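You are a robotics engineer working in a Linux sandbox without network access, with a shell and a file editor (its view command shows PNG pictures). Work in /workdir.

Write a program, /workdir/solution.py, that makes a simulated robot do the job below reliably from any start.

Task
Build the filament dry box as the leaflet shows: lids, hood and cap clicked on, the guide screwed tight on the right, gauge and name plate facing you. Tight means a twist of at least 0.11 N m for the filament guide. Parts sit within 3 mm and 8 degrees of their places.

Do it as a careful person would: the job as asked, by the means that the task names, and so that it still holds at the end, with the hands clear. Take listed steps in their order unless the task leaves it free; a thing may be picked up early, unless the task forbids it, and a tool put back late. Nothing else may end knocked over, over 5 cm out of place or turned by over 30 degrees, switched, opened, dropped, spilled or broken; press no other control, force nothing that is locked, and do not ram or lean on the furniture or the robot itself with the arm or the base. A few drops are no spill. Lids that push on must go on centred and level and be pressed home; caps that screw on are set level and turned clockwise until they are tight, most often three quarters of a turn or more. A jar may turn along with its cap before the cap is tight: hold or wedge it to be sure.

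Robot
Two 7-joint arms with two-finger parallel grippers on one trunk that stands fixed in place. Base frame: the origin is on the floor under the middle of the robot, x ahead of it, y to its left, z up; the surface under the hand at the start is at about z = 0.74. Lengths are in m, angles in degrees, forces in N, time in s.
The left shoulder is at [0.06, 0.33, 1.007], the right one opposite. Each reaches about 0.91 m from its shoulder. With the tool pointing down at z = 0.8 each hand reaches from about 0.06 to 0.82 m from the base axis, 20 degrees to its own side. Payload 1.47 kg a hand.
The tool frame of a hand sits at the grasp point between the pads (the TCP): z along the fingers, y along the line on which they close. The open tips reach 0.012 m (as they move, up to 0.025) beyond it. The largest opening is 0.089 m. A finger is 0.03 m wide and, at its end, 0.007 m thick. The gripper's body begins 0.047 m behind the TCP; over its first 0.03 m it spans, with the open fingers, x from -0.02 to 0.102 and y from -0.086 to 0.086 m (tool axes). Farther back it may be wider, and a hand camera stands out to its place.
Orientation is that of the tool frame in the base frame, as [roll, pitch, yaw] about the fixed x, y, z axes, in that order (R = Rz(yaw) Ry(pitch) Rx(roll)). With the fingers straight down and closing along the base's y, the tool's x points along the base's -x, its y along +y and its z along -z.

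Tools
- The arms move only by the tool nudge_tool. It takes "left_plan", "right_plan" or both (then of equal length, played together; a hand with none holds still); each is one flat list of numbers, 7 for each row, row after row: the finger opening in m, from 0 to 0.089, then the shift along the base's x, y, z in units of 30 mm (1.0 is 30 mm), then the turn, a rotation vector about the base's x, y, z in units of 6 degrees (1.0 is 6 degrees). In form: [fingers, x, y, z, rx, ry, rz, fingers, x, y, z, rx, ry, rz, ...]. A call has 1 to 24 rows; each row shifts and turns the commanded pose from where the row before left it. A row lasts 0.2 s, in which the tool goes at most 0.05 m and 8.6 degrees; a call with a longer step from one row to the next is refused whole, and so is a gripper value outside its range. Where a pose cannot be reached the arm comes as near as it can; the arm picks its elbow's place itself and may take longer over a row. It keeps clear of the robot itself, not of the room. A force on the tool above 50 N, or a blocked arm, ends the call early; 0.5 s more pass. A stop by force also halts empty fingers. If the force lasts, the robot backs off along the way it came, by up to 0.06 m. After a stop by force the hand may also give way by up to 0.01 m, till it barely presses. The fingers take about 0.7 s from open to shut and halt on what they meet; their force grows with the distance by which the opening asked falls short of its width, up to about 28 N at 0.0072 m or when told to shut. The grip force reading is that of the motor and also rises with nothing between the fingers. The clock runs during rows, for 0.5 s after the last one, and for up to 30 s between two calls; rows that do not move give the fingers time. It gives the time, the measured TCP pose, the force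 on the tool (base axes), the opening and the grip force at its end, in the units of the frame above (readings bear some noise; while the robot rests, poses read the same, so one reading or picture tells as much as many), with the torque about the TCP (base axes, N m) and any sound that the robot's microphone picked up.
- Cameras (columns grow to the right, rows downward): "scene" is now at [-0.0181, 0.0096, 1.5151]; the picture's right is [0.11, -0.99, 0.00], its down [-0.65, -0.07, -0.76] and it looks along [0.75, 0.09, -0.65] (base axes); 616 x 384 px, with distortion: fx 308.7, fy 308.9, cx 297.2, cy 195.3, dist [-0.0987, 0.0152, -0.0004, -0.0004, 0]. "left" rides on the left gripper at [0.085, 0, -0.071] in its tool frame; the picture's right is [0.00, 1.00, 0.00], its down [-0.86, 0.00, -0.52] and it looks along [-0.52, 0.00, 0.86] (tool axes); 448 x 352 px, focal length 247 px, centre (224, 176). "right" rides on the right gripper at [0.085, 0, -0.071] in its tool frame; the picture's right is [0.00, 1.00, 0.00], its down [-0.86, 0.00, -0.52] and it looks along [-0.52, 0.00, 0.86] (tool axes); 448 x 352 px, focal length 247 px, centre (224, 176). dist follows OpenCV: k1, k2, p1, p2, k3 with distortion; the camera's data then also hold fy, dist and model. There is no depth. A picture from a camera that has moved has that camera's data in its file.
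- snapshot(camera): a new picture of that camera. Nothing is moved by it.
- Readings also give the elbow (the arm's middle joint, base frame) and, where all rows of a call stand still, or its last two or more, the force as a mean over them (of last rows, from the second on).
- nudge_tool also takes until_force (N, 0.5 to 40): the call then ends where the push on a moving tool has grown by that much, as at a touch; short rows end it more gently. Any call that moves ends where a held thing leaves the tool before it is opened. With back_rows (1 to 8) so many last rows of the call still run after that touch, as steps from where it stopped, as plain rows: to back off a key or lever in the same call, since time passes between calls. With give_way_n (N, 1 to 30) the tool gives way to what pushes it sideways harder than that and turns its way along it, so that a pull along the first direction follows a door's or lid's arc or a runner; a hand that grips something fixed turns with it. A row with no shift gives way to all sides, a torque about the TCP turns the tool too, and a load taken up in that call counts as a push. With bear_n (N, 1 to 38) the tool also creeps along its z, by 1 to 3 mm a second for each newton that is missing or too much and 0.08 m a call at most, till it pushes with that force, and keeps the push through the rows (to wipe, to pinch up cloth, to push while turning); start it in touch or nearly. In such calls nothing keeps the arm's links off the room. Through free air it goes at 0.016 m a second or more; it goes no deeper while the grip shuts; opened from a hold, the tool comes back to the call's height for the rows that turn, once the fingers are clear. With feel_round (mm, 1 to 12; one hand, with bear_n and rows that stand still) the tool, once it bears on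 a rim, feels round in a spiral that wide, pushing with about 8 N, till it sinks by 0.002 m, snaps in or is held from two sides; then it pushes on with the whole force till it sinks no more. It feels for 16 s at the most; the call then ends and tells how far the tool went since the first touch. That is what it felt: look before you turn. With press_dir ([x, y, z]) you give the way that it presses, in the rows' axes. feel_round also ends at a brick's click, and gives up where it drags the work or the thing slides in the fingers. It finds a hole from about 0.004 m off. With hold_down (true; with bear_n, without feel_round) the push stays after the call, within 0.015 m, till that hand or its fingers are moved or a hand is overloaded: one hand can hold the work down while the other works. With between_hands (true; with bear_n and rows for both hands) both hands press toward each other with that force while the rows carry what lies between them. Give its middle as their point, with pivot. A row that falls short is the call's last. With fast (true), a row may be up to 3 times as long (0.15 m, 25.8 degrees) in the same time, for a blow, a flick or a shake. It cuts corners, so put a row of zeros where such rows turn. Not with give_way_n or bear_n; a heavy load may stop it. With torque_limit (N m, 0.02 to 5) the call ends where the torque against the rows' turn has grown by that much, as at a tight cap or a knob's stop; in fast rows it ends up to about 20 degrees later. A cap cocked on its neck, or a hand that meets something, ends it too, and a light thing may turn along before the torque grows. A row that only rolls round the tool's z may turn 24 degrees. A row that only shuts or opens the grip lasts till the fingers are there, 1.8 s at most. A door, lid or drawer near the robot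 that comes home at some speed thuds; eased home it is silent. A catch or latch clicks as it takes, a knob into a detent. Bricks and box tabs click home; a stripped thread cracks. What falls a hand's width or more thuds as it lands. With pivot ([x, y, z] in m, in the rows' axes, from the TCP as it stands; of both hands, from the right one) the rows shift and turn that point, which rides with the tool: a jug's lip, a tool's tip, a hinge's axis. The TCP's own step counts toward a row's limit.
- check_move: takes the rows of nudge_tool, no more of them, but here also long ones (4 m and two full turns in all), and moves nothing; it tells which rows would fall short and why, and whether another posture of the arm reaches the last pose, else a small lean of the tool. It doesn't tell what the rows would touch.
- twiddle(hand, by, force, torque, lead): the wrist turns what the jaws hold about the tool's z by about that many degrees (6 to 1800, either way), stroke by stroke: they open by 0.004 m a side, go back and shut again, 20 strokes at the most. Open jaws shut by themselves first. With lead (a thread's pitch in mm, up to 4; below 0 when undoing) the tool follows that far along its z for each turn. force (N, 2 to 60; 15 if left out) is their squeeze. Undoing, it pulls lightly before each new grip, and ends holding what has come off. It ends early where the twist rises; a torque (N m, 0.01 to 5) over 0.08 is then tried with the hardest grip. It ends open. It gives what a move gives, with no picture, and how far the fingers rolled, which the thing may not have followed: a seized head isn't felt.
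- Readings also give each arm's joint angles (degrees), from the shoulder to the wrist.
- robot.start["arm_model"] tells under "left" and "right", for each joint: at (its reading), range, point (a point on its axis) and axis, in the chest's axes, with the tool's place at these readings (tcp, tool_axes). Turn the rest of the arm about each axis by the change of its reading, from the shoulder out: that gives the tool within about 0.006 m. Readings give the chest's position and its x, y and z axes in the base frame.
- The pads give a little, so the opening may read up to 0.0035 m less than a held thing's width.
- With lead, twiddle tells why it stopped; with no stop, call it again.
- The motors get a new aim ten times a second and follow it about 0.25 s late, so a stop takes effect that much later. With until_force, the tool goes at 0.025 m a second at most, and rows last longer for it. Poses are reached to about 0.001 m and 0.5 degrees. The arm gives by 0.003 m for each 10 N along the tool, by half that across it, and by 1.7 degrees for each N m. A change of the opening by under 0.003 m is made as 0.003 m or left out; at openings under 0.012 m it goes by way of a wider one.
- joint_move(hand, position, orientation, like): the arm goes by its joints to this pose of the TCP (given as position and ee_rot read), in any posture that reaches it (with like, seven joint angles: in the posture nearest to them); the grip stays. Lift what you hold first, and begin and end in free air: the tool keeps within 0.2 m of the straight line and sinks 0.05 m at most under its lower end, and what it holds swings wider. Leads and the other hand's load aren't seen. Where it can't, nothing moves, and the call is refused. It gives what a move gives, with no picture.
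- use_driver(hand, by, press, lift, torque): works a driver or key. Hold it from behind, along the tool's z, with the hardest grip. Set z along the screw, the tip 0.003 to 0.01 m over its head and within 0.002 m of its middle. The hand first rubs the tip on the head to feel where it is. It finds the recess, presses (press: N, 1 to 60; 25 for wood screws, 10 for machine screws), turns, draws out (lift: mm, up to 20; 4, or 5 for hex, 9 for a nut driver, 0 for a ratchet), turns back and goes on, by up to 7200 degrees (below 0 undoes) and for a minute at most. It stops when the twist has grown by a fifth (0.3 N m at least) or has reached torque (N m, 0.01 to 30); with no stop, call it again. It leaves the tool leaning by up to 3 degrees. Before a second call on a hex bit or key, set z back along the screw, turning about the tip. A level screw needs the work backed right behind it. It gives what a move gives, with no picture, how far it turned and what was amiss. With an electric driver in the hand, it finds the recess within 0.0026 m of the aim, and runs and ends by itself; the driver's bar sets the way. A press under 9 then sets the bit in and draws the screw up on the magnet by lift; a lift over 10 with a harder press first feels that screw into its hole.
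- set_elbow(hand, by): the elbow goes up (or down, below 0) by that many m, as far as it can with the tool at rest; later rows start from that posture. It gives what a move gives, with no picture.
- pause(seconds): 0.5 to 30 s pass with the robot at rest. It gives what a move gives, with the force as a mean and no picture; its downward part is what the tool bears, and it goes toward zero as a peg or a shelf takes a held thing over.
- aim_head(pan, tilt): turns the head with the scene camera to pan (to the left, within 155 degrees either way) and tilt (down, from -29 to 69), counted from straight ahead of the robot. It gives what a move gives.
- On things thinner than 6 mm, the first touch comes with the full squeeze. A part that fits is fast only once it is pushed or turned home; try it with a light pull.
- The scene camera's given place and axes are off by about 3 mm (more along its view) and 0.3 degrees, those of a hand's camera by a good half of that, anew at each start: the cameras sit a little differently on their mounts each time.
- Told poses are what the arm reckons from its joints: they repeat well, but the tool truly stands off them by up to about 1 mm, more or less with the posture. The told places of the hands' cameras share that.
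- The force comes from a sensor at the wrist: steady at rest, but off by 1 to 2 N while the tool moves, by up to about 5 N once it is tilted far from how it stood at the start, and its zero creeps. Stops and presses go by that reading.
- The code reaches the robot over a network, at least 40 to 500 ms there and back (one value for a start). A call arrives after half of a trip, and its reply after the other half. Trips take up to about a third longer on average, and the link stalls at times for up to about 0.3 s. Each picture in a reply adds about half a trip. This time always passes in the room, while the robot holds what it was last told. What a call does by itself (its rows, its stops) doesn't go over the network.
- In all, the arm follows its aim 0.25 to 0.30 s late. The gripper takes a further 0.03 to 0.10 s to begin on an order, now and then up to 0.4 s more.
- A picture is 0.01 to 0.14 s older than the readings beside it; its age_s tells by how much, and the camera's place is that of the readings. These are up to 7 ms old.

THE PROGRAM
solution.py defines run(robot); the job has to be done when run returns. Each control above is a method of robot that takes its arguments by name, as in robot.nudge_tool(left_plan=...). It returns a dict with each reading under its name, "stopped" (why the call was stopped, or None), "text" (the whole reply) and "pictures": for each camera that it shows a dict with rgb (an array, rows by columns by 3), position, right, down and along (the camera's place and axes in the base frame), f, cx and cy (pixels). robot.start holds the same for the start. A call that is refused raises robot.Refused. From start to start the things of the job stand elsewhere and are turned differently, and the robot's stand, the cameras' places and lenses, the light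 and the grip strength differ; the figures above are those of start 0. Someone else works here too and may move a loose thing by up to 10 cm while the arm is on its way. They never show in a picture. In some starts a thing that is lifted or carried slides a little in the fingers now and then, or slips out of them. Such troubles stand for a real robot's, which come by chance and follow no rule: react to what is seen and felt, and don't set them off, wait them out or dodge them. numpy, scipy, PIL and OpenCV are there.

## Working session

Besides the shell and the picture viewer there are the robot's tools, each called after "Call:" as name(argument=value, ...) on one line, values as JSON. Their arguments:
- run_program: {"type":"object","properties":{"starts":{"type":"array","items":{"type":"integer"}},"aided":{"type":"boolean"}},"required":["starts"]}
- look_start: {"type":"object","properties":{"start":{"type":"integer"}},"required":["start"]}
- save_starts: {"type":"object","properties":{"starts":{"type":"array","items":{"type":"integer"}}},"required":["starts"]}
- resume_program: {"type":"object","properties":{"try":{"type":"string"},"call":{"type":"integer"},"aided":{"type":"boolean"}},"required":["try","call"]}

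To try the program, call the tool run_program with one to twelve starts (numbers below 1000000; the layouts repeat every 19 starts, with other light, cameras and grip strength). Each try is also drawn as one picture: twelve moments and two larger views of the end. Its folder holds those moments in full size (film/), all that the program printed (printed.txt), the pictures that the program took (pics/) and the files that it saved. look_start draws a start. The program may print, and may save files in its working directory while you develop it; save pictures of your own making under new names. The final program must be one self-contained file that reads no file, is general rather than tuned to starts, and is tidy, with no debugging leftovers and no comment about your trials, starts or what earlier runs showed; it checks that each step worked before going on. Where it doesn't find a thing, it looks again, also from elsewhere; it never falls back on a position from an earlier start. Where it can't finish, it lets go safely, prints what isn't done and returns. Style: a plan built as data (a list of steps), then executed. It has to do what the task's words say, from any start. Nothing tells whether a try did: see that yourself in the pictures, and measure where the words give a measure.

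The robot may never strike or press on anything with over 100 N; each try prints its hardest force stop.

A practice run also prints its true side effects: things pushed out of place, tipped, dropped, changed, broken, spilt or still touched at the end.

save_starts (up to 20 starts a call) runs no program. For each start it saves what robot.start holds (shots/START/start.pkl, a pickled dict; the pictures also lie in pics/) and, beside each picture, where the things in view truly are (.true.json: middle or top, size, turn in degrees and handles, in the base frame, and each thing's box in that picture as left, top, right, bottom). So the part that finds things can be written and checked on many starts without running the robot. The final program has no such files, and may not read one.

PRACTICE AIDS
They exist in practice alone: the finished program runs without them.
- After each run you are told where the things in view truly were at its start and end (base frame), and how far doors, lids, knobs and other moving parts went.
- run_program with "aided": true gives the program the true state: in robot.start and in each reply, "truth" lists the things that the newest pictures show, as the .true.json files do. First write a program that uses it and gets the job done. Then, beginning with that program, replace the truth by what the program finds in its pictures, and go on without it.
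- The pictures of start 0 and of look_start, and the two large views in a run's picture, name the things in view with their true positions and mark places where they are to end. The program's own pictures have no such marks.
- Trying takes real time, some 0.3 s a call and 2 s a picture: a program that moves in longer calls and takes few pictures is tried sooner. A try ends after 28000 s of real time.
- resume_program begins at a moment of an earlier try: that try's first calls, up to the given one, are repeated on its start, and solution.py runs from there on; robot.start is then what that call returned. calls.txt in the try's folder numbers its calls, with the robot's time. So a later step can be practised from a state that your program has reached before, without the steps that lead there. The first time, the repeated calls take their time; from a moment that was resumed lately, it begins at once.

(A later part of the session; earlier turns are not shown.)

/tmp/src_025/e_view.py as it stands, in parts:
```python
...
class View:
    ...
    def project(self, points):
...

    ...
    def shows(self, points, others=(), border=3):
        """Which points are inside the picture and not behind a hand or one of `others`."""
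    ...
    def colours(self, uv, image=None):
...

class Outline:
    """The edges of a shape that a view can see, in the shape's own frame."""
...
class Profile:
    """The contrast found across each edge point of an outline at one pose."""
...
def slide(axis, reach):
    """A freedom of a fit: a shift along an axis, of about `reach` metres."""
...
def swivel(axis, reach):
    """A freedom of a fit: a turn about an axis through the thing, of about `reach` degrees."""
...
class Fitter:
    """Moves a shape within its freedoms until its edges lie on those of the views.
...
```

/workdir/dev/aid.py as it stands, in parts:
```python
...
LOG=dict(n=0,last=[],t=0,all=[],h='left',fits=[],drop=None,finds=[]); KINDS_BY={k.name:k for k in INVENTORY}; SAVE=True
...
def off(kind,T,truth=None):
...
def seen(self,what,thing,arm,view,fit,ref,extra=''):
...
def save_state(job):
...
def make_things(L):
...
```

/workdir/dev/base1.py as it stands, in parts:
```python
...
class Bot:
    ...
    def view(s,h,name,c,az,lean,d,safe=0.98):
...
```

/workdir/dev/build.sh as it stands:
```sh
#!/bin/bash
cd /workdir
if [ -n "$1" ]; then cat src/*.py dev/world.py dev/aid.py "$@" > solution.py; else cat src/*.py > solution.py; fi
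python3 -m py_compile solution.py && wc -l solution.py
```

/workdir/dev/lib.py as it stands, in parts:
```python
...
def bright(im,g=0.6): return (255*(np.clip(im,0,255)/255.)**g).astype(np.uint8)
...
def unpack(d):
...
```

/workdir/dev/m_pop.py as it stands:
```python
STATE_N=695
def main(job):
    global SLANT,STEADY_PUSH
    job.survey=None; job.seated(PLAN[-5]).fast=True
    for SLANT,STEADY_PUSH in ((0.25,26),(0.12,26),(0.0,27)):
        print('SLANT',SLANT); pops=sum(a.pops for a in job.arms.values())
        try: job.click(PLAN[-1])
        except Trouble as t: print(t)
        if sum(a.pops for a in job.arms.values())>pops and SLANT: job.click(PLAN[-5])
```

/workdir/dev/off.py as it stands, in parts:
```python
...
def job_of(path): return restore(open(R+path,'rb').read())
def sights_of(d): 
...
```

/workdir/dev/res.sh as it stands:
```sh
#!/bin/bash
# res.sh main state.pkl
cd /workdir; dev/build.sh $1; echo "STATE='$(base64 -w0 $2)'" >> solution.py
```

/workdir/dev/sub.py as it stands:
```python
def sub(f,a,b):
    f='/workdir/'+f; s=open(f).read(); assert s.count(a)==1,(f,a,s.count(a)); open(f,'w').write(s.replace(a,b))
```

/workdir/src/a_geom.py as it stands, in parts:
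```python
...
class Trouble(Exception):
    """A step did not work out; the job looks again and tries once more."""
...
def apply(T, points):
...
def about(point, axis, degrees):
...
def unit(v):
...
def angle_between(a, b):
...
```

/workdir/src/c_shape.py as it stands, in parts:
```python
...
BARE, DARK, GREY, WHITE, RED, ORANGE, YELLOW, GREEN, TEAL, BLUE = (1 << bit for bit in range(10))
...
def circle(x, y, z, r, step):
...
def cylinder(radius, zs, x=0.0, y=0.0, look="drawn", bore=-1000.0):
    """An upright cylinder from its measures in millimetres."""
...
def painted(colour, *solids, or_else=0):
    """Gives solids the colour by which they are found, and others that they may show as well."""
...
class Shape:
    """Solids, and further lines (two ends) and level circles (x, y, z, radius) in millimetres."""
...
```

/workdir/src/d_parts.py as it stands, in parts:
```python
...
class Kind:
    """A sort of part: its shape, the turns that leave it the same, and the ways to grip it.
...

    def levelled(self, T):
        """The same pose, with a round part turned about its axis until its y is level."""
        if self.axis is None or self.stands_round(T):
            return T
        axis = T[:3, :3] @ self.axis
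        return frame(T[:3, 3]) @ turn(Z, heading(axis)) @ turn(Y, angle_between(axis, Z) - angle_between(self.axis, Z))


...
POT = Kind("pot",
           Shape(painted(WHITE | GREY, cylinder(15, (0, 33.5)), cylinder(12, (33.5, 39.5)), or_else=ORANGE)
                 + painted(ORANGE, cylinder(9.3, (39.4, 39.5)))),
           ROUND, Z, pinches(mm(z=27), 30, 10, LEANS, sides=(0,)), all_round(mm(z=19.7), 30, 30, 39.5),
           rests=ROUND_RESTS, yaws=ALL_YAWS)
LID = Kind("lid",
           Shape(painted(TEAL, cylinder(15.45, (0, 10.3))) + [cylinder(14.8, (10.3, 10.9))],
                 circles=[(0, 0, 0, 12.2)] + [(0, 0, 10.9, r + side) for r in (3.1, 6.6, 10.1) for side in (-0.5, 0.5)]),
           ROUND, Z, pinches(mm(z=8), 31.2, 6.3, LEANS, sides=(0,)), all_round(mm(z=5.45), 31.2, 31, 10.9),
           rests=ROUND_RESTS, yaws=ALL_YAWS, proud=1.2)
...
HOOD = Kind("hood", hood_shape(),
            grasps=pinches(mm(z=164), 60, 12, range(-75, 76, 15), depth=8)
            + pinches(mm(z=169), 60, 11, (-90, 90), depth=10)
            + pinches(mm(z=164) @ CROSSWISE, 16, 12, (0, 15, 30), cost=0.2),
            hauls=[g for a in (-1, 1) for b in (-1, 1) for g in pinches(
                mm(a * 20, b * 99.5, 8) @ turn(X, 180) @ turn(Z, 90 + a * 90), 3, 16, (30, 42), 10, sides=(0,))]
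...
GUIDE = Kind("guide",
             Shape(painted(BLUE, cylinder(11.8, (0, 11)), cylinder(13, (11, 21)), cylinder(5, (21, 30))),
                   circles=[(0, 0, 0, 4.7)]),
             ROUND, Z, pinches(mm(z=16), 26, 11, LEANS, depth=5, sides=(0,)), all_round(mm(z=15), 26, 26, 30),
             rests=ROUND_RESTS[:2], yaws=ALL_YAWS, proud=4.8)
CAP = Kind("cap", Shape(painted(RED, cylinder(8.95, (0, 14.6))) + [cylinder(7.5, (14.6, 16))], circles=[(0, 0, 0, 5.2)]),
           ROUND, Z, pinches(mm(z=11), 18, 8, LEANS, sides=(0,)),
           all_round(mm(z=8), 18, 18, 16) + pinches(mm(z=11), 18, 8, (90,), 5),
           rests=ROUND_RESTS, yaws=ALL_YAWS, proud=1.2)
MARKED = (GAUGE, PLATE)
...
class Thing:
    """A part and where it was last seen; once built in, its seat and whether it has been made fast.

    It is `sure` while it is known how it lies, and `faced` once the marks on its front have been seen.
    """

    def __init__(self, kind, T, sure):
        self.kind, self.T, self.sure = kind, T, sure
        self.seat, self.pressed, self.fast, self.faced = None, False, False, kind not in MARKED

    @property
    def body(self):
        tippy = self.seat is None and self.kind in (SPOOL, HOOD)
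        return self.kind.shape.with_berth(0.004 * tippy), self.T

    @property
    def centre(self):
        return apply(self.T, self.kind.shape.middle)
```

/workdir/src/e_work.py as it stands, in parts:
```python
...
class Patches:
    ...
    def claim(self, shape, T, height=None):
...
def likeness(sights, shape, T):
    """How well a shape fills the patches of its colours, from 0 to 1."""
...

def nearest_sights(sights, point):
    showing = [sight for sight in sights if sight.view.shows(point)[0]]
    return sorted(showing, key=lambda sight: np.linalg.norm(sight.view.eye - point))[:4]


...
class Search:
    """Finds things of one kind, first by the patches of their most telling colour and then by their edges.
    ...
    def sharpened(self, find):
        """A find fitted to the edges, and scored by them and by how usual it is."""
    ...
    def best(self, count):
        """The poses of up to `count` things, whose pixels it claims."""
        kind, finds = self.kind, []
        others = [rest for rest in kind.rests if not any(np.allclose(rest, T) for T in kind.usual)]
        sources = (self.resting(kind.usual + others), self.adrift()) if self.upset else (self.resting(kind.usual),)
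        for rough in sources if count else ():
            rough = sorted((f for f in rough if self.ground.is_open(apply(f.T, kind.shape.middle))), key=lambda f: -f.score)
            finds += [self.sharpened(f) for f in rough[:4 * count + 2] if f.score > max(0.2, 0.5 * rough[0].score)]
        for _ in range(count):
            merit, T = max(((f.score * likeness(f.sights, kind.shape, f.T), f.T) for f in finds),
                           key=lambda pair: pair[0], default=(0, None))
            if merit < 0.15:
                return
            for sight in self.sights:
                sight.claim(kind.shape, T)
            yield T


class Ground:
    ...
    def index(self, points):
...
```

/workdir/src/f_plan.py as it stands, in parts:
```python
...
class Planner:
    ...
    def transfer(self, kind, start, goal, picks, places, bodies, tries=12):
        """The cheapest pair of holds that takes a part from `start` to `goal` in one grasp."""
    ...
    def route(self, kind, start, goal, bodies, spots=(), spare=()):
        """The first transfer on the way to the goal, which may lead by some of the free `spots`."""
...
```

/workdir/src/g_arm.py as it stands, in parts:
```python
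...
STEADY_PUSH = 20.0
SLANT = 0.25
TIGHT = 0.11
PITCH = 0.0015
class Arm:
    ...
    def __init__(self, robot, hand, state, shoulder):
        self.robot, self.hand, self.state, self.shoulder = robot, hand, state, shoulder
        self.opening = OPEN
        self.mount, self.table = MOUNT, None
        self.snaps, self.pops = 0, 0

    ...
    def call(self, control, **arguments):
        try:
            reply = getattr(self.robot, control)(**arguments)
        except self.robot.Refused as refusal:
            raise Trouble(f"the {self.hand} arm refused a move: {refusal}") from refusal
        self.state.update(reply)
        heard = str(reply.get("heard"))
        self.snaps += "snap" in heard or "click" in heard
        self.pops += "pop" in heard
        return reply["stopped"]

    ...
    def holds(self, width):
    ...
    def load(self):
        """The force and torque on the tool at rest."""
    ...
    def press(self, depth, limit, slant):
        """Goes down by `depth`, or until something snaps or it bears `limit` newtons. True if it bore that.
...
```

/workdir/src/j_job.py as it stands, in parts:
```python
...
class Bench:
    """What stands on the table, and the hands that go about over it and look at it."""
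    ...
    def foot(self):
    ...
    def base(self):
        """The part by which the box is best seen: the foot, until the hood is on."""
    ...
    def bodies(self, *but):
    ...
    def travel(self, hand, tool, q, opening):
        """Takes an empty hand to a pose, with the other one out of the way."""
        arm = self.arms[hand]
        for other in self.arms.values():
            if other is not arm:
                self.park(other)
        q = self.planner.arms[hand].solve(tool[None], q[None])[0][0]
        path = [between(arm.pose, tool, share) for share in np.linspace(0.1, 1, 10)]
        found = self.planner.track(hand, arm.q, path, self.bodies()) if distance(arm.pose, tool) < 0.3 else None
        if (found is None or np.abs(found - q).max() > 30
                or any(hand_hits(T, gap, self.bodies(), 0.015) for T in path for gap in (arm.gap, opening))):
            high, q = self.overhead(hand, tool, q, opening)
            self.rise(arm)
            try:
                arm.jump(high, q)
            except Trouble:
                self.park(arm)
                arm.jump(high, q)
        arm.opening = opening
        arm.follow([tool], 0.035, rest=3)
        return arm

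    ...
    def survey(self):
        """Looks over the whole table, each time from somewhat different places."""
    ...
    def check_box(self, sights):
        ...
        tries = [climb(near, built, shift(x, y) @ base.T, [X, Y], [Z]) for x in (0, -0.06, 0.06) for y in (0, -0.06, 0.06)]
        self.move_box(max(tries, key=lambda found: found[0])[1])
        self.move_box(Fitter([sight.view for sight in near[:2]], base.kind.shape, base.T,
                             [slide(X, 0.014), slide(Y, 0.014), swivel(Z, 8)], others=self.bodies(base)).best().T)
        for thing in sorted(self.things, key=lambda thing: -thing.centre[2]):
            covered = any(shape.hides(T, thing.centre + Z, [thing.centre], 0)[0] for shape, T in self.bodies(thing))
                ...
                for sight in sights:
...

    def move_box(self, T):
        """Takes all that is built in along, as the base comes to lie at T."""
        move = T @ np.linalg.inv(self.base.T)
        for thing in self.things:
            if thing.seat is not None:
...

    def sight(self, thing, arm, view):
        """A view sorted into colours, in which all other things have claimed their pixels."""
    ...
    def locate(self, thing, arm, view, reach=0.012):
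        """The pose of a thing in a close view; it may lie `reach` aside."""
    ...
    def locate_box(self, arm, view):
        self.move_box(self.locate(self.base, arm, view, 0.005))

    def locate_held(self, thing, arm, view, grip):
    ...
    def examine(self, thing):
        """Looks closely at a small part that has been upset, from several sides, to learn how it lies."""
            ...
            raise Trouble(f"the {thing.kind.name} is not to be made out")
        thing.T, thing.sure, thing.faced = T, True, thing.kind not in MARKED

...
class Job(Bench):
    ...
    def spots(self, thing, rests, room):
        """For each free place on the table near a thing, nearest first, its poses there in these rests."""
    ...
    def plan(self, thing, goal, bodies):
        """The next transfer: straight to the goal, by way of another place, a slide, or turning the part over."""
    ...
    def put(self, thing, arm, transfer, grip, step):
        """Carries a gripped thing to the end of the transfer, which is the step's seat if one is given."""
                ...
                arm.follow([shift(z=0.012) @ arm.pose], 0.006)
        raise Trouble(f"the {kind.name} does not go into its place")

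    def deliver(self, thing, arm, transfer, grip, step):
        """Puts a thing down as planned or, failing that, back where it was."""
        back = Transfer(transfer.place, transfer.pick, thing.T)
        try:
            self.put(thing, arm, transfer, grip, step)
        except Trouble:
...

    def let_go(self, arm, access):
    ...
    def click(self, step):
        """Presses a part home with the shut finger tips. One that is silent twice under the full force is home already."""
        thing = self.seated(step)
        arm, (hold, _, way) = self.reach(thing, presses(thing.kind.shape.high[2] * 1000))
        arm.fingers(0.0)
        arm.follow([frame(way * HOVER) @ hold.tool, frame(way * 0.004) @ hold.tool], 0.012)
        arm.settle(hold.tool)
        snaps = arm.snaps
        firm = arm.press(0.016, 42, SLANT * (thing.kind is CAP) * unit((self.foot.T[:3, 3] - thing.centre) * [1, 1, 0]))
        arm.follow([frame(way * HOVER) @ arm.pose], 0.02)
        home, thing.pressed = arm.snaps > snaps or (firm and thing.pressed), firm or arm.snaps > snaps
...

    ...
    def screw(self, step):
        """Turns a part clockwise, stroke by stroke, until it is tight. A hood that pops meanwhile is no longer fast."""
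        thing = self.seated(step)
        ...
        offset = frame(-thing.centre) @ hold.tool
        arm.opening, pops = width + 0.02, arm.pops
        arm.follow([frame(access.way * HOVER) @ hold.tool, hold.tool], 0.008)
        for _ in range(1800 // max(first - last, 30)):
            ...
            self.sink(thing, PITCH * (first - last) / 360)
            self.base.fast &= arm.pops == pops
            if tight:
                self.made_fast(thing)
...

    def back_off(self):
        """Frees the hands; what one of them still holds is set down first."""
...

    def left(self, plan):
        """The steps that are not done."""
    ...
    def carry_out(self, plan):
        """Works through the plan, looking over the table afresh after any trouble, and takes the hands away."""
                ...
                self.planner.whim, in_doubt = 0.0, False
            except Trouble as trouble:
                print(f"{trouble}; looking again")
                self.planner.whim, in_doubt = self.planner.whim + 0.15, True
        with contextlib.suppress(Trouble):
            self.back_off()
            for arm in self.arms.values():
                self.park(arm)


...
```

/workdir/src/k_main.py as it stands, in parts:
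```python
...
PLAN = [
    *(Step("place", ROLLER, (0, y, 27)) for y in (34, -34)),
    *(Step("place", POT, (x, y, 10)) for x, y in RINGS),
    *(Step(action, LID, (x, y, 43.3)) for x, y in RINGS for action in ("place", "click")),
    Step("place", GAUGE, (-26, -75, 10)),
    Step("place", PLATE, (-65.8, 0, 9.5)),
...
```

```bash
cd /workdir; python3 - <<'E'
exec(open('/workdir/dev/sub.py').read())
J='src/j_job.py'
sub('src/g_arm.py','SLANT = 0.25\n','')
sub(J,'''        """Presses a part home with the shut finger tips. One that is silent twice under the full force is home already."""
''','''        """Presses a part home with the shut finger tips. One that is silent twice under the full force is home already.

        The push on the cap slants toward the middle of the box, so that it does not pry the hood off.
        """
''')
sub(J,'''        snaps = arm.snaps
        firm = arm.press(0.016, 42, SLANT * (thing.kind is CAP) * unit((self.foot.T[:3, 3] - thing.centre) * [1, 1, 0]))
''','''        snaps, inward = arm.snaps, unit((self.foot.T[:3, 3] - thing.centre) * [1, 1, 0])
        firm = arm.press(0.016, 42, inward * (0.26 if thing.kind is CAP else 0.0))
''')
sub(J,'''stroke by stroke, until it is tight. A hood that pops meanwhile is no longer fast."""''','''stroke by stroke, until it is tight."""''')
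sub(J,'''        arm.opening, pops = width + 0.02, arm.pops
''','''        arm.opening = width + 0.02
''')
sub(J,'''            self.base.fast &= arm.pops == pops
''','')
sub(J,'''    def back_off(self):''','''    def heed_pops(self):
        """A pop tells that a latch has let go, so the latched parts within reach have to be pressed again."""
        if any(arm.popped for arm in self.arms.values()):
            for thing in self.things:
                thing.fast &= thing.kind not in ((HOOD, CAP) if self.base.kind is HOOD else (LID,))
        for arm in self.arms.values():
            arm.popped = False

    def back_off(self):''')
sub(J,'''                self.planner.whim, in_doubt = self.planner.whim + 0.15, True
''','''                self.planner.whim, in_doubt = self.planner.whim + 0.15, True
            self.heed_pops()
''')
sub('src/g_arm.py','self.snaps, self.pops = 0, 0','self.snaps, self.popped = 0, False')
sub('src/g_arm.py','self.pops += "pop" in heard','self.popped |= "pop" in heard')
sub(J,'''        self.move_box(max(tries, key=lambda found: found[0])[1])
        self.move_box(Fitter([sight.view for sight in near[:2]], base.kind.shape, base.T,
                             [slide(X, 0.014), slide(Y, 0.014), swivel(Z, 8)], others=self.bodies(base)).best().T)
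''','''        self.move_box(base, max(tries, key=lambda found: found[0])[1])
        self.move_box(base, Fitter([sight.view for sight in near[:2]], base.kind.shape, base.T,
                                   [slide(X, 0.014), slide(Y, 0.014), swivel(Z, 8)], others=self.bodies(base)).best().T)
''')
sub(J,'''    def move_box(self, T):
        """Takes all that is built in along, as the base comes to lie at T."""
        move = T @ np.linalg.inv(self.base.T)
''','''    def move_box(self, part, T):
        """Takes all that is built in along, as one part of it comes to lie at T."""
        move = T @ np.linalg.inv(part.T)
''')
sub(J,'''        self.move_box(self.locate(self.base, arm, view, 0.005))
''','''        """Follows the box by its base or, once that is screwed on, by the guide."""
        part = next((thing for thing in self.things if thing.kind is GUIDE and thing.fast), self.base)
        self.move_box(part, self.locate(part, arm, view, 0.005))
''')
E
sed -i 's/sum(a.pops for a in job.arms.values())/0/g' dev/m_pop.py; grep -n "def unit" -A3 src/a_geom.py; dev/build.sh dev/none.py; cat /tmp/t1.py; timeout 500 python3 /tmp/t1.py 2>&1 | cut -c1-170 | tail -30
```

```text
54:def unit(v):
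55-    return v / (np.linalg.norm(v, axis=-1, keepdims=True) + 1e-12)
56-
57-
2098 solution.py
exec(open('/workdir/dev/off.py').read())
save_state=lambda j:None
rng=np.random.default_rng(int(sys.argv[1]))
for kind in (PLATE,LID,POT):
    step=[s for s in PLAN if s.kind is kind][0]
    L=[l for l in open(R+sys.argv[2]+'/log.txt') if l.startswith('== place '+kind.name)][0]; n=int(L.split()[-4])
    rests=kind.rests[1:] or kind.rests
    if kind in MARKED: rests=rests+[rests[0]@turn(Z,180),kind.rests[0]@about(kind.shape.middle,Y,180)]
    for rest in rests:
        job=job_of(f'{sys.argv[2]}/state_{n:03d}.pkl'); th=[t for t in job.things if t.kind is kind and t.seat is None][0]
        while True:
            T=shift(rng.uniform(.5,.75),rng.uniform(-.3,.3))@turn(Z,rng.uniform(0,360))@rest
            if job.fits(th,T,0.035): break
        th.T=T; print('--',kind.name,'up',T[2,:3],th.centre*1000)
        for i in range(6):
            goal=job.seat_of(step); tr=job.plan(th,goal,job.bodies(th))
            if not tr or tr.goal is goal: break
            th.T=tr.goal
Traceback (most recent call last):
  File "/tmp/t1.py", line 3, in <module>
    rng=np.random.default_rng(int(sys.argv[1]))
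                                  ~~~~~~~~^^^
IndexError: list index out of range
```

```bash
cd /workdir; cat > dev/m_flip.py <<'E'
def main(job):
    for kind,rest in ((LID,LID.rests[2]),(CAP,CAP.rests[2]),(POT,POT.rests[2])):
        try:
            th=min((t for t in job.things if t.kind is kind),key=lambda t:np.hypot(t.centre[0]-0.6,abs(t.centre[1])-0.2))
            def exam():
                T=th.T
                try: job.examine(th)
                except Trouble as t: print(t)
                if T[:3,2]@th.T[:3,2]<0.8: print('WRONG',T[:3,2],th.T[:3,2]); th.T=T
                print('AXIS',LOG['n'],kind.name,*T[:3,2].round(2))
            goal=sum(itertools.islice(job.spots(th,[rest],0.08),1),[])[0]
            for i in range(5):
                print('== flip',kind.name); done=job.move(th,goal); exam()
                if done: break
        except Trouble as t: print(t,'; looking again'); job.back_off()
    job.back_off(); save_state(job); Bench.survey(job)
E
ls runs/030_start101/state_03*; dev/res.sh dev/m_flip.py $(ls runs/030_start101/state_03* | head -1)
```

```text
runs/030_start101/state_030.pkl
2113 solution.py
```

Call:
resume_program(try="030_start101", call=30, aided=true)

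```text
start 101: the program ran to its end; ended at 403 s after 153 calls; force stops 0; side effects: none; picture: runs/033_start101/film.png
truly, at the start (base frame, m): spool roller middle [0.489, 0.006, 0.763], turned -96.0 degrees; spool roller middle [0.481, -0.063, 0.763], turned -96.0 degrees; silica gel pot middle [0.552, 0.265, 0.76], turned -161.0 degrees; silica gel pot middle [0.831, 0.059, 0.76], turned 22.0 degrees; silica gel pot middle [0.574, 0.11, 0.76], turned -20.0 degrees; humidity gauge middle [0.464, -0.172, 0.756], turned -168.0 degrees; name plate middle [0.51, -0.135, 0.752], turned 171.0 degrees; sample spool middle [0.662, 0.2, 0.806], turned -87.0 degrees; gel pot lid middle [0.517, 0.091, 0.745], turned 104.0 degrees; gel pot lid middle [0.579, 0.198, 0.745], turned -173.0 degrees; gel pot lid middle [0.486, 0.296, 0.745], turned -152.0 degrees; clear hood middle [0.729, -0.308, 0.789], turned 159.0 degrees; filament guide middle [0.537, -0.191, 0.755], turned 107.0 degrees; dust cap middle [0.535, -0.274, 0.748], turned 13.0 degrees; roller holder middle [0.485, -0.028, 0.751], turned -96.0 degrees; spool holder middle [0.662, 0.2, 0.753], turned -87.0 degrees
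truly, at the end (base frame, m):
```

```bash
cd /workdir; grep -v "^   #" runs/033_start101/log.txt | grep -E "plan|==|WRONG|AXIS|found|again|down left" | cut -c1-150 | head -50; ls runs/033_start101/exam*jpg
```

```text
== flip lid
 #30 plan lid NONE cpu 28 [578.8 198.9 745.4]
no way to bring the lid to its place ; looking again
== flip cap
 #30 plan cap r34 lean 30/60 open 0.042/0.030 q [ 18  39  -3  94 -13  73 -24] to [ 500. -400.  749.] VIA tilt 90 cpu 2
 #33 plan cap r32 lean 30/60 open 0.042/0.030 q [ 17  39  -3  94 -13  73 -24] to [ 500. -400.  749.] VIA tilt 90 cpu 3
 #46 down left -1.9
 #59 found cap m0 [ 501.7 -408.5  749. ] err [-0.3 -0.5 -0. ] tilt 90/90
AXIS 59 cap -0.0 -1.0 0.0
== flip cap
 #59 plan cap r36 lean 60/30 open 0.042/0.030 q [ 30  34 -14 121 -56  64 150] to [ 500. -300.  756.]  cpu 0
 #63 plan cap r38 lean 60/30 open 0.042/0.030 q [ 30  35 -14 120 -54  65 150] to [ 500. -300.  756.]  cpu 0
 #75 down left 0.7
 #91 found cap m0 [ 500.9 -300.4  748. ] err [-0.1 -0.4  0. ] tilt 180/180
AXIS 91 cap -0.0 0.0 -1.0
== flip pot
 #91 plan pot l36 lean 30/60 open 0.038/0.042 q [-6 39  5 96 18 69 33] to [600. 350. 755.] VIA tilt 90 cpu 2
 #96 plan pot l32 lean 30/60 open 0.038/0.042 q [-6 38  5 97 18 68 33] to [600. 350. 755.] VIA tilt 90 cpu 2
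 #108 down left -1.4
 #124 found pot m0 [579.  343.5 755. ] err [-0.   0.5  0. ] tilt 90/90
AXIS 124 pot -1.0 -0.0 -0.0
== flip pot
 #124 plan pot l45 lean 30/60 open 0.054/0.042 q [-1 50  0 75 -1 85 -2] to [600.  350.  779.5]  cpu 0
 #128 plan pot l41 lean 30/60 open 0.054/0.042 q [-1 50  0 75 -1 85 -3] to [600.  350.  779.5]  cpu 0
 #141 down left -1.7
 #157 found pot m0 [600.4 350.2 759.7] 
AXIS 157 pot 0.0 -0.0 -1.0
 #183 found spool m0 [662.2 200.8 806. ] 
 #183 found roller m0 [489.    7.3 762.5] 
 #183 found roller m0 [481.5 -62.9 762.5] 
 #183 found roller rack m0 [485.8 -26.2 751.5] 
 #183 found pot m0 [830.5  59.5 759.8] 
 #183 found pot m0 [574.9 110.7 759.8] 
 #183 found pot m0 [600.6 350.6 759.7] 
 #183 found hood m0 [ 727.9 -308.   788.4] 
 #183 found lid m0 [516.9  91.5 745.4] 
 #183 found lid m0 [486.7 296.3 745.4] 
 #183 found lid m0 [578.7 199.  745.4] 
 #183 found guide m0 [ 536.1 -191.4  755. ] 
 #183 found cap m0 [ 499.5 -299.3  748. ] 
 #183 found name plate m0 [ 509.6 -134.5  752. ] 
 #183 found gauge m0 [ 465.  -171.2  756. ] 
runs/033_start101/exam_059_cap.jpg
runs/033_start101/exam_091_cap.jpg
runs/033_start101/exam_124_pot.jpg
runs/033_start101/exam_157_pot.jpg
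```

```bash
cd /workdir; sed -i 's/for kind in (PLATE,LID,POT)/for kind in [KINDS_BY[k] for k in sys.argv[3:]]/' /tmp/t1.py; (timeout 280 python3 /tmp/t1.py 1 030_start101 lid cap; timeout 280 python3 /tmp/t1.py 2 030_start77 lid cap) > /tmp/o1 2>&1 & (timeout 280 python3 /tmp/t1.py 3 030_start80 lid cap;  timeout 280 python3 /tmp/t1.py 4 030_start97 lid cap) > /tmp/o2 2>&1; wait; cat /tmp/o1 /tmp/o2 | sed -E 's/ q \[[^]]*\]//; s/open [0-9./]*//' | cut -c1-110
```

```text
-- lid up [-1.  0.  0.] [550.6 287.5 755.4]
 #122 plan lid l31 lean 30/60  to [682.3  27.5 784.5]  cpu 1
-- lid up [-0.  0. -1.] [518.8 277.7 745.4]
 #122 plan lid l35 lean 60/30  to [500.  300.  755.4] VIA tilt 90 cpu 3
 #122 plan lid l31 lean 30/60  to [682.3  27.5 784.5]  cpu 1
-- cap up [-1.  0.  0.] [ 504.8 -195.   749. ]
 #594 plan cap r40 lean 0/90  to [ 659.  -123.6  925.1]  cpu 7
-- cap up [-0.  0. -1.] [ 642.6 -204.9  748. ]
 #594 plan cap r36 lean 30/60  to [ 650. -250.  749.] VIA tilt 90 cpu 3
 #594 plan cap r40 lean 0/90  to [ 659.  -123.6  925.1]  cpu 1
-- lid up [-1.  0.  0.] [656.1 275.5 755.4]
 #145 plan lid l33 lean 30/60  to [832.5 -23.7 784.5]  cpu 1
-- lid up [-0.  0. -1.] [627.8 234.7 745.5]
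 #145 plan lid l37 lean 60/30  to [600.  300.  755.4] VIA tilt 90 cpu 2
 #145 plan lid l33 lean 30/60  to [832.5 -23.7 784.5]  cpu 1
-- cap up [-1.  0.  0.] [ 679.8 -230.8  748.9]
 #602 plan cap r27 lean 20/20  to [ 700. -300.  749.] VIA tilt 90 cpu 2
 #602 plan cap r39 lean 0/90  to [ 810.1 -172.6  925.1]  cpu 1
-- cap up [-0.  0. -1.] [609.5 235.3 748. ]
 #602 plan cap l36 lean 30/60  to [600. 250. 749.] VIA tilt 90 cpu 2
 #602 plan cap l40 lean 0/90  to [ 810.1 -172.6  925.1]  cpu 1
-- lid up [-1.  0.  0.] [ 679.5 -124.3  755.5]
 #125 plan lid r18 lean 20/25  to [550.  200.  755.4] VIA tilt 90 cpu 3
 #125 plan lid l31 lean 30/60  to [781.6 127.7 784.5]  cpu 1
-- lid up [-0.  0. -1.] [ 743.4 -121.   745.4]
 #125 plan lid r37 lean 60/30  to [ 600.  -100.   755.4] VIA tilt 90 cpu 3
 #125 plan lid l33 lean 30/60  to [781.6 127.7 784.5]  cpu 1
-- cap up [-1.  0.  0.] [ 691.2 -289.5  749. ]
 #594 plan cap r39 lean 0/90  to [758.5 -22.5 925.1]  cpu 5
-- cap up [-0.  0. -1.] [ 593.6 -245.5  748. ]
 #594 plan cap r36 lean 30/60  to [ 600. -250.  749.] VIA tilt 90 cpu 2
 #594 plan cap r39 lean 0/90  to [758.5 -22.5 925.1]  cpu 1
-- lid up [-1.  0.  0.] [ 600.7 -120.7  755.4]
 #125 plan lid r29 lean 0/15  to [ 550.  -150.   755.4] VIA tilt 90 cpu 4
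 #125 plan lid r33 lean 30/60  to [731.4 127.8 784.5]  cpu 2
-- lid up [-0.  0. -1.] [ 545.7 -129.1  745.5]
 #125 plan lid r37 lean 60/30  to [ 550.  -400.   755.4] VIA tilt 90 cpu 9
 #125 plan lid r31 lean 30/60  to [731.4 127.8 784.5]  cpu 1
-- cap up [-1.  0.  0.] [606.9 236.9 749. ]
 #596 plan cap l18 lean 20/20  to [600. 250. 749.] VIA tilt 90 cpu 7
 #596 plan cap l40 lean 0/90  to [705.7 -23.3 925.1]  cpu 2
-- cap up [-0.  0. -1.] [528.2 238.1 748. ]
 #596 plan cap l36 lean 30/60  to [550. 250. 749.] VIA tilt 90 cpu 4
 #596 plan cap l39 lean 0/90  to [705.7 -23.3 925.1]  cpu 2
```

```bash
cd /workdir; ls runs/033_start101/state*; tail -1 runs/033_start101/calls.txt; cat > dev/m_flip.py <<'E'
STATE_N=183
def main(job):
    del job.survey, job.back_off
    lids=sorted((t for t in job.things if t.kind is LID),key=lambda t:-t.centre[1])
    for th,rests in zip(lids,((1,2),(1,))):
        for r in rests:
            goal=next(T for T in itertools.chain(*job.spots(th,[LID.rests[r]],0.07)) if job.planner.route(LID,th.T,T,job.bodies(th),(),LID.spare))
            print('== flip lid',r); job.move(th,goal); T=th.T
            job.examine(th)
            if T[:3,2]@th.T[:3,2]<0.8: print('WRONG',T[:3,2],th.T[:3,2]); th.T=T
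            print('AXIS',LOG['n'],*T[:3,2].round(2))
    job.back_off(); save_state(job)
E
dev/res.sh dev/m_flip.py $(ls runs/033_start101/state_1* | tail -1)
```

```text
runs/033_start101/state_030.pkl
runs/033_start101/state_158.pkl
183 402.9 s snapshot
2109 solution.py
```

Call:
resume_program(try="033_start101", call=183, aided=true)

```text
start 101: the program ran to its end; ended at 470 s after 34 calls; force stops 0; side effects: none; picture: runs/034_start101/film.png
truly, at the start (base frame, m): spool roller middle [0.489, 0.006, 0.763], turned -96.0 degrees; spool roller middle [0.481, -0.063, 0.763], turned -96.0 degrees; silica gel pot middle [0.552, 0.265, 0.76], turned -161.0 degrees; silica gel pot middle [0.831, 0.059, 0.76], turned 22.0 degrees; silica gel pot middle [0.574, 0.11, 0.76], turned -20.0 degrees; humidity gauge middle [0.464, -0.172, 0.756], turned -168.0 degrees; name plate middle [0.51, -0.135, 0.752], turned 171.0 degrees; sample spool middle [0.662, 0.2, 0.806], turned -87.0 degrees; gel pot lid middle [0.517, 0.091, 0.745], turned 104.0 degrees; gel pot lid middle [0.579, 0.198, 0.745], turned -173.0 degrees; gel pot lid middle [0.486, 0.296, 0.745], turned -152.0 degrees; clear hood middle [0.729, -0.308, 0.789], turned 159.0 degrees; filament guide middle [0.537, -0.191, 0.755], turned 107.0 degrees; dust cap middle [0.535, -0.274, 0.748], turned 13.0 degrees; roller holder middle [0.485, -0.028, 0.751], turned -96.0 degrees; spool holder middle [0.662, 0.2, 0.753], turned -87.0 degrees
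truly, at the end (base frame, m): 
Traceback (most recent call last):
  File "solution.py", line 2095, in run
    main(job)
    ~~~~^^^^^
  File "solution.py", line 2104, in main
    goal=next(T for T in itertools.chain(*job.spots(th,[LID.rests[r]],0.07)) if job.planner.route(LID,th.T,T,job.bodies(th),(),LID.spare))
StopIteration
```

```bash
cd /workdir; grep -v "^   #" runs/034_start101/log.txt | cut -c1-160 | head -20; cat > /tmp/c4.py <<'E'
exec(open('/workdir/dev/off.py').read())
rows=[]
for f in sys.argv[1:]:
    d=pickle.load(open(R+f,'rb')); th=make_things(d['things'])[d['i']]; row=[]
    for v in d['views']:
        v=unpack(v); uv=v.project(th.centre)[0]; s=int(2.4*th.kind.shape.radius*247/np.linalg.norm(v.eye-th.centre))
        c=cv2.getRectSubPix(bright(v.rgb,0.7),(s,s),tuple(uv)); row.append(cv2.resize(c,(200,200),interpolation=cv2.INTER_CUBIC))
    while len(row)<4: row.append(row[0]*0)
    rows.append(np.hstack(row))
cv2.imwrite('/tmp/s.png',np.vstack(rows)[...,::-1])
E
cd runs; python3 /tmp/c4.py 033_start101/exam_059_cap.pkl 033_start101/exam_091_cap.pkl 034_start101/exam*pkl
```

```text
== flip lid 1
 #183 plan lid l33 lean 60/30 open 0.055/0.043 q [ 55  59 -41  90  -4  87 137] to [500.  300.  755.4]  cpu 0
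 #186 locate lid moved [-0.1 -0.4  0. ] [0. 0. 0.] s0.65/1.00 L0.68  
 #186 plan lid l33 lean 60/30 open 0.055/0.043 q [ 55  59 -41  90  -4  87 137] to [500.  300.  755.4]  cpu 0
 #189 locate lid moved [-0.1  0.3  0. ] [0. 0. 0.] s0.71/1.00 L0.69  
 #194 held lid moved [ 0.5  0.1 -0.2] [-0.   0.1 -0. ] s0.61/0.92 L0.61  
 #198 down left -0.0
 #200 examine lid
 #217 found lid m0 [505.1 306.1 755.5] 
AXIS 217 1.0 -0.0 -0.0
Traceback (most recent call last):
  File "solution.py", line 2095, in run
    main(job)
    ~~~~^^^^^
  File "solution.py", line 2104, in main
    goal=next(T for T in itertools.chain(*job.spots(th,[LID.rests[r]],0.07)) if job.planner.route(LID,th.T,T,job.bodies(th),(),LID.spare))
StopIteration
```

View /tmp/s.png

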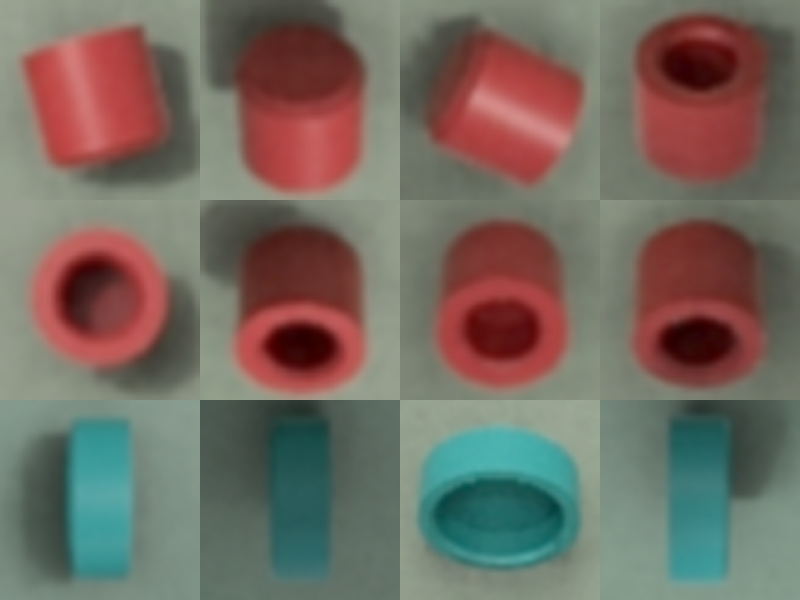

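```bash
cd /workdir; cat > /tmp/c5.py <<'E'
exec(open('/workdir/dev/off.py').read())
job=job_of('030_start98/state_030.pkl')
def mouth(kind,r): return Shape([cylinder(kind.shape.high[0]*1000,(0,kind.shape.high[2]*1000),look='plain')],circles=[(0,0,0,r)])
def flip(k,T): return T@about(k.shape.middle,X,180)
def rim(V,shape,T,others):
    O=[o for o in (Outline(v,shape,T,others) for v in V) if len(o.points)>=8]
    return [round(float(Profile(o,T,1).merit.max(axis=1).mean()),2) for o in O]
RS={CAP:5.3,LID:12.3}
for f in sorted(glob.glob(R+'0*/exam_*cap.pkl')+glob.glob(R+'0*/exam_*lid.pkl')):
    if '/02[0-5]' in f: continue
    try:
        d=pickle.load(open(f,'rb')); job.things=make_things(d['things']); th=job.things[d['i']]; V=[unpack(v) for v in d['views']]
    except Exception as e: continue
    M=mouth(th.kind,RS[th.kind]); print(f[14:],th.T[:3,2],'mouth',rim(V,M,th.T,job.bodies(th)),'other',rim(V,M,flip(th.kind,th.T),job.bodies(th)))
for name in ('lid','cap'):
    vals=[]
    for f in sorted(glob.glob(R+f'030*/*locate_{name}.pkl')):
        d=pickle.load(open(f,'rb')); job.things=make_things(d['things']); th=job.things[d['i']]; v=unpack(d['view']); T=d['pose']
        if T[2,2]>0.9 and np.linalg.norm(v.eye-th.centre)>0.14: vals+=rim([v],mouth(th.kind,RS[th.kind]),flip(th.kind,T),job.bodies(th))
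    print(name,'closed end',len(vals),np.percentile(vals,[0,25,50,75,95,100])*100)
E
python3 /tmp/c5.py
```

```text
026_start70/exam_042_lid.pkl [0. 0. 1.] mouth [] other [0.37, 0.59, 0.85, 0.6]
026_start70/exam_059_cap.pkl [0. 0. 1.] mouth [] other [0.03, 0.43, 0.48, 0.19]
027_start93/exam_672_cap.pkl [-0. -0.  1.] mouth [] other [0.03, 0.18, 0.64]
030_start112/exam_310_lid.pkl [0. 0. 1.] mouth [] other [0.42, 0.5, 0.82, 0.61]
030_start98/exam_1038_cap.pkl [-1.   0.1  0. ] mouth [0.92] other [0.69, 0.93]
030_start98/exam_1142_cap.pkl [-1.   0.1  0. ] mouth [0.97, 0.89] other [0.64, 0.93]
030_start98/exam_1234_cap.pkl [-1.   0.1  0. ] mouth [0.91] other [0.48, 0.93]
030_start98/exam_738_cap.pkl [ 1.  -0.1  0. ] mouth [0.78, 0.7, 0.94] other [0.91]
030_start98/exam_847_cap.pkl [-1.   0.1  0. ] mouth [0.9] other [0.9, 0.77, 0.93]
030_start98/exam_942_cap.pkl [ 1.  -0.1  0. ] mouth [0.87, 0.73, 0.94] other [0.92]
033_start101/exam_059_cap.pkl [-0. -1.  0.] mouth [0.96] other [0.93, 0.45, 0.79]
033_start101/exam_091_cap.pkl [ 0.  0. -1.] mouth [0.96, 0.98, 0.97, 0.98] other []
034_start101/exam_217_lid.pkl [1. 0. 0.] mouth [0.83, 0.83, 0.95, 0.86] other [0.96, 0.77, 0.89]
lid closed end 108 [46. 57. 63. 68. 75. 80.]
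cap closed end 34 [ 3.   6.   8.  11.  17.3 19. ]
```

```bash
cd /workdir; python3 - <<'E'
s=open('/tmp/c5.py').read()
a=s.index('def rim'); b=s.index('RS=')
s=s[:a]+'''def rim(V,kind,T,others):
    out=[]; r,R0=RS[kind]/1000,kind.shape.high[0]
    rings=np.array([apply(T,circle(0,0,0,1,0.2)[:,:3]*x) for x in (0.8*r,(r+R0)/2)])
    for v in V:
        a=angle_between(T[:3,2],T[:3,3]-v.eye)
        if a<62 and v.shows(rings[1],others).all():
            c=v.colours(v.project(rings.reshape(-1,3)).reshape(2,-1,2)).mean(axis=2)
            out.append((int(a),round(float(np.median(c[0]/c[1])),2)))
    return out
'''+s[b:]
s=s.replace('M=mouth(th.kind,RS[th.kind])','M=th.kind').replace('rim([v],mouth(th.kind,RS[th.kind]),','rim([v],th.kind,').replace('np.percentile(vals,','np.percentile([x[1] for x in vals],')
open('/tmp/c5.py','w').write(s)
E
python3 /tmp/c5.py
```

```text
026_start70/exam_042_lid.pkl [0. 0. 1.] mouth [] other [(2, 0.59), (34, 0.63), (39, 0.77), (47, 0.91)]
026_start70/exam_059_cap.pkl [0. 0. 1.] mouth [] other [(2, 1.06), (47, 1.06), (39, 0.98), (35, 0.99)]
027_start93/exam_672_cap.pkl [-0. -0.  1.] mouth [] other [(3, 1.02), (40, 1.04), (52, 1.0)]
030_start112/exam_310_lid.pkl [0. 0. 1.] mouth [] other [(2, 0.65), (34, 0.69), (39, 0.74), (46, 0.64)]
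030_start98/exam_1038_cap.pkl [-1.   0.1  0. ] mouth [] other [(55, 0.96)]
030_start98/exam_1142_cap.pkl [-1.   0.1  0. ] mouth [] other []
030_start98/exam_1234_cap.pkl [-1.   0.1  0. ] mouth [] other [(53, 1.05)]
030_start98/exam_738_cap.pkl [ 1.  -0.1  0. ] mouth [(55, 1.0)] other []
030_start98/exam_847_cap.pkl [-1.   0.1  0. ] mouth [] other [(55, 0.91)]
030_start98/exam_942_cap.pkl [ 1.  -0.1  0. ] mouth [(55, 1.0)] other []
033_start101/exam_059_cap.pkl [-0. -1.  0.] mouth [(45, 0.47)] other [(46, 0.94)]
033_start101/exam_091_cap.pkl [ 0.  0. -1.] mouth [(2, 0.3), (47, 0.25), (35, 0.42), (48, 0.26)] other []
034_start101/exam_217_lid.pkl [1. 0. 0.] mouth [(53, 0.58)] other []
lid closed end 105 [56.  68.  75.  78.  82.6 88. ]
cap closed end 34 [ 97.  102.  103.  105.  107.4 108. ]
```

```bash
cd /workdir; tail -1 runs/034_start101/calls.txt; cat > /tmp/mk.py <<'E'
exec(open('/workdir/dev/off.py').read())
job=job_of('033_start101/state_158.pkl'); d=pickle.load(open(R+'034_start101/exam_217_lid.pkl','rb')); job.things=make_things(d['things']); LOG['n']=217; save_state(job)
th=job.things[d['i']]
for k,poses in enumerate(job.spots(th,[LID.rests[2]],0.07)):
    tr=job.plan(th,poses[0],job.bodies(th)); print(poses[0][:3,3]*1000,bool(tr))
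    if tr or k>4: break
E
python3 /tmp/mk.py | cut -c1-170; ls /tmp/w/state_217.pkl
```

```text
216 469.7 s snapshot
 #217 plan lid l17 lean 0/0 open 0.055/0.043 q [  3  15   0 134   0  31   4] to [500.  200.  755.4] VIA tilt 90 cpu 2
[500.  300.  750.9] True
/tmp/w/state_217.pkl
```

```bash
cd /workdir; sed -n 1,32p src/a_geom.py; python3 - <<'E'
exec(open('/workdir/dev/sub.py').read())
J='src/j_job.py'; P='src/d_parts.py'
sub(P,'''    def levelled(self, T):''','''    def end_for_end(self, T):
        return T @ about(self.shape.middle, X, 180)

    def levelled(self, T):''')
sub(P,'''CAP = Kind("cap", Shape(painted(RED, cylinder(8.95, (0, 14.6))) + [cylinder(7.5, (14.6, 16))], circles=[(0, 0, 0, 5.2)]),
''','''CAP = Kind("cap",
           Shape(painted(RED, cylinder(8.95, (0, 14.6)), cylinder(7.5, (14.6, 16), look="plain")),
                 circles=[(0, 0, 0, 5.3), (0, 0, 16, 7.5)]),
''')
sub(P,'''    It is `sure` while it is known how it lies, and `faced` once the marks on its front have been seen.
''','''    It is `sure` while it is known how it lies, `upset` if that had to be found out anew,
    and `faced` once the marks on its front have been seen.
''')
sub(P,'''        self.kind, self.T, self.sure = kind, T, sure
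''','''        self.kind, self.T, self.sure, self.upset = kind, T, sure, False
''')
sub('src/e_work.py','''            finds += [self.sharpened(f) for f in rough[:4 * count + 2] if f.score > max(0.2, 0.5 * rough[0].score)]
''','''            rough = [f for f in rough[:4 * count + 2] if f.score > max(0.2, 0.5 * rough[0].score)]
            rough += [f._replace(T=kind.end_for_end(f.T)) for f in rough[:2] if self.upset and kind in (LID, CAP)]
            finds += [self.sharpened(f) for f in rough]
''')
sub(J,'''thing.T, thing.sure, thing.faced = T, True, thing.kind not in MARKED''','''thing.T, thing.sure, thing.upset, thing.faced = T, True, True, thing.kind not in MARKED''')
sub(J,'''        raise Trouble(f"the {kind.name} does not go into its place")''','''        raise Misfit(f"the {kind.name} does not go into its place")''')
sub(J,'''        """Puts a thing down as planned or, failing that, back where it was."""''','''        """Puts a thing down as planned or, failing that, back where it was.

        An upset lid or cap that does not fit is taken to have been held the wrong way up.
        """''')
sub(J,'''        except Trouble:
            if arm.holds(transfer.pick.hold.grasp.width):
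                self.put(thing, arm, back, grip, None)
                self.let_go(arm, back.place)
''','''        except Trouble as trouble:
            if arm.holds(transfer.pick.hold.grasp.width):
                self.put(thing, arm, back, grip, None)
                self.let_go(arm, back.place)
                if isinstance(trouble, Misfit) and step and thing.upset and thing.kind in (LID, CAP):
                    thing.T, thing.sure = thing.kind.end_for_end(thing.T), True
''')
E
```

```text
import collections
import contextlib
import copy
import functools
import itertools

import cv2
import numpy as np
from scipy import ndimage
from scipy.spatial.transform import Rotation

HANDS = ("left", "right")
X, Y, Z = np.eye(3)


class Trouble(Exception):
    """A step did not work out; the job looks again and tries once more."""


class NoWay(Trouble):
    """No way was found to get at a part or to bring it where it is wanted."""


# ---------------------------------------------------------------- frames

def frame(p=(0, 0, 0), R=None):
    T = np.eye(4)
    T[:3, 3] = p
    if R is not None:
        T[:3, :3] = R
    return T
```

```bash
cd /workdir; python3 - <<'E'
exec(open('/workdir/dev/sub.py').read())
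sub('src/a_geom.py','''

# ---------------------------------------------------------------- frames''','''

class Misfit(Trouble):
    """A held part does not go down where it should."""


# ---------------------------------------------------------------- frames''')
E
dev/build.sh dev/none.py; cat > /tmp/g3.py <<'E'
exec(open('/workdir/dev/off.py').read())
for f in sorted(glob.glob(R+'0*/exam_*cap.pkl')+glob.glob(R+'0*/exam_*lid.pkl')):
    if int(f[14:17])<int(sys.argv[1]): continue
    d=pickle.load(open(f,'rb')); job=job_of(sorted(glob.glob(os.path.dirname(f)+'/state*')+glob.glob(R+'033*/state*'))[0][14:]); job.things=make_things(d['things']); th=job.things[d['i']]
    S=sights_of(d)
    for s in S:
        for o in job.things:
            if o is not th: s.claim(*o.body)
    se=Search(S,th.kind,job.ground,job.bodies(th),True); F=[]; sh=se.sharpened
    def sp(x): y=sh(x); F.append((y.score*likeness(y.sights,th.kind.shape,y.T),y.T[:3,2])); return y
    se.sharpened=sp; LOG['all']=[d['truth']]; so=sys.stdout; sys.stdout=open('/dev/null','w'); T=next(se.best(1)); sys.stdout=so
    print(f[14:],T[:3,2],'best %.3f'%max(x[0] for x in F),'flipped %.3f'%max([x[0] for x in F if x[1]@T[:3,2]<-0.7]+[0]))
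E
python3 /tmp/g3.py 26
```

```text
2115 solution.py
026_start70/exam_042_lid.pkl [-0. -0.  1.] best 0.712 flipped 0.534
026_start70/exam_059_cap.pkl [-0. -0.  1.] best 0.603 flipped 0.483
027_start93/exam_672_cap.pkl [ 0. -0.  1.] best 0.573 flipped 0.481
030_start112/exam_310_lid.pkl [0. 0. 1.] best 0.740 flipped 0.542
030_start98/exam_1038_cap.pkl [-1.   0.1  0. ] best 0.546 flipped 0.543
030_start98/exam_1142_cap.pkl [-1.   0.1  0. ] best 0.543 flipped 0.541
030_start98/exam_1234_cap.pkl [-1.   0.1  0. ] best 0.503 flipped 0.474
030_start98/exam_738_cap.pkl [-1.   0.1  0. ] best 0.493 flipped 0.493
030_start98/exam_847_cap.pkl [-1.   0.1  0. ] best 0.464 flipped 0.422
030_start98/exam_942_cap.pkl [ 1.  -0.1  0. ] best 0.478 flipped 0.459
033_start101/exam_059_cap.pkl [-0. -1.  0.] best 0.612 flipped 0.557
033_start101/exam_091_cap.pkl [ 0.  0. -1.] best 0.602 flipped 0.566
034_start101/exam_217_lid.pkl [1. 0. 0.] best 0.629 flipped 0.588
```

```bash
cd /workdir; python3 - <<'E'
exec(open('/workdir/dev/sub.py').read())
J='src/j_job.py'
sub('src/e_work.py','if self.upset and kind in (LID, CAP)]','if self.upset and kind is LID]')
sub('src/e_work.py','''def nearest_sights(sights, point):''','''def hollowness(sights, T):
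    """How clearly the views that face the cap's open end, if it lies like this, show a dark bore there."""
    rings = apply(T, np.vstack([circle(0, 0, 0, radius, radius / 4)[:, :3] for radius in (0.0042, 0.0071)]))
    views = [sight.view for sight in sights if angle_between(T[:3, 2], T[:3, 3] - sight.view.eye) < 68]
    shades = [view.colours(view.project(rings).reshape(2, -1, 2)).mean(axis=2) for view in views]
    return sum(0.72 - np.median(bore / rim) for bore, rim in shades)


def nearest_sights(sights, point):''')
sub(J,'''        thing.T, thing.sure, thing.upset,''','''        if thing.kind is CAP:
            T = max(T, CAP.end_for_end(T), key=functools.partial(hollowness, sights))
        thing.T, thing.sure, thing.upset,''')
E
dev/build.sh dev/none.py; sed -i "s/^    print(f\[14:\],T/    if th.kind is CAP: print('   hollow %.2f other end %.2f'%(hollowness(S,T),hollowness(S,CAP.end_for_end(T))),end=' ')\n&/" /tmp/g3.py; python3 /tmp/g3.py 26 | grep cap
cat > dev/m_flip.py <<'E'
STATE_N=216
def main(job):
    del job.survey, job.back_off
    th=[t for t in job.things if t.kind is LID and abs(t.T[2,2])<0.5][0]
    goal=next(job.spots(th,[LID.rests[2]],0.07))[0]
    for i in range(4):
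        if job.move(th,goal): break
    job.back_off(); job.things=[t for t in job.things if t is not th and t.T[2,2]>0]
    job.carry_out(PLAN); print('LEFT',len(job.left(PLAN)),file=sys.__stdout__)
E
dev/res.sh dev/m_flip.py /tmp/w/state_217.pkl
```

```text
2125 solution.py
   hollow 0.00 other end -1.20 026_start70/exam_059_cap.pkl [0. 0. 1.] best 0.601 flipped 0.483
   hollow 0.00 other end -0.89 027_start93/exam_672_cap.pkl [ 0. -0.  1.] best 0.573 flipped 0.481
   hollow -0.25 other end 0.00 030_start98/exam_1038_cap.pkl [ 1.  -0.1  0. ] best 0.543 flipped 0.000
   hollow 0.00 other end 0.00 030_start98/exam_1142_cap.pkl [ 1.  -0.1  0. ] best 0.541 flipped 0.000
   hollow -0.33 other end 0.00 030_start98/exam_1234_cap.pkl [ 1.  -0.1  0. ] best 0.474 flipped 0.000
   hollow 0.00 other end -0.22 030_start98/exam_738_cap.pkl [-1.   0.1  0. ] best 0.493 flipped 0.429
   hollow -0.26 other end 0.00 030_start98/exam_847_cap.pkl [ 1.  -0.1  0. ] best 0.422 flipped 0.000
   hollow 0.00 other end -0.23 030_start98/exam_942_cap.pkl [-1.   0.1  0. ] best 0.459 flipped 0.000
   hollow 0.25 other end -0.22 033_start101/exam_059_cap.pkl [-0. -1.  0.] best 0.612 flipped 0.557
   hollow 1.67 other end 0.00 033_start101/exam_091_cap.pkl [ 0.  0. -1.] best 0.602 flipped 0.566
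2133 solution.py
```

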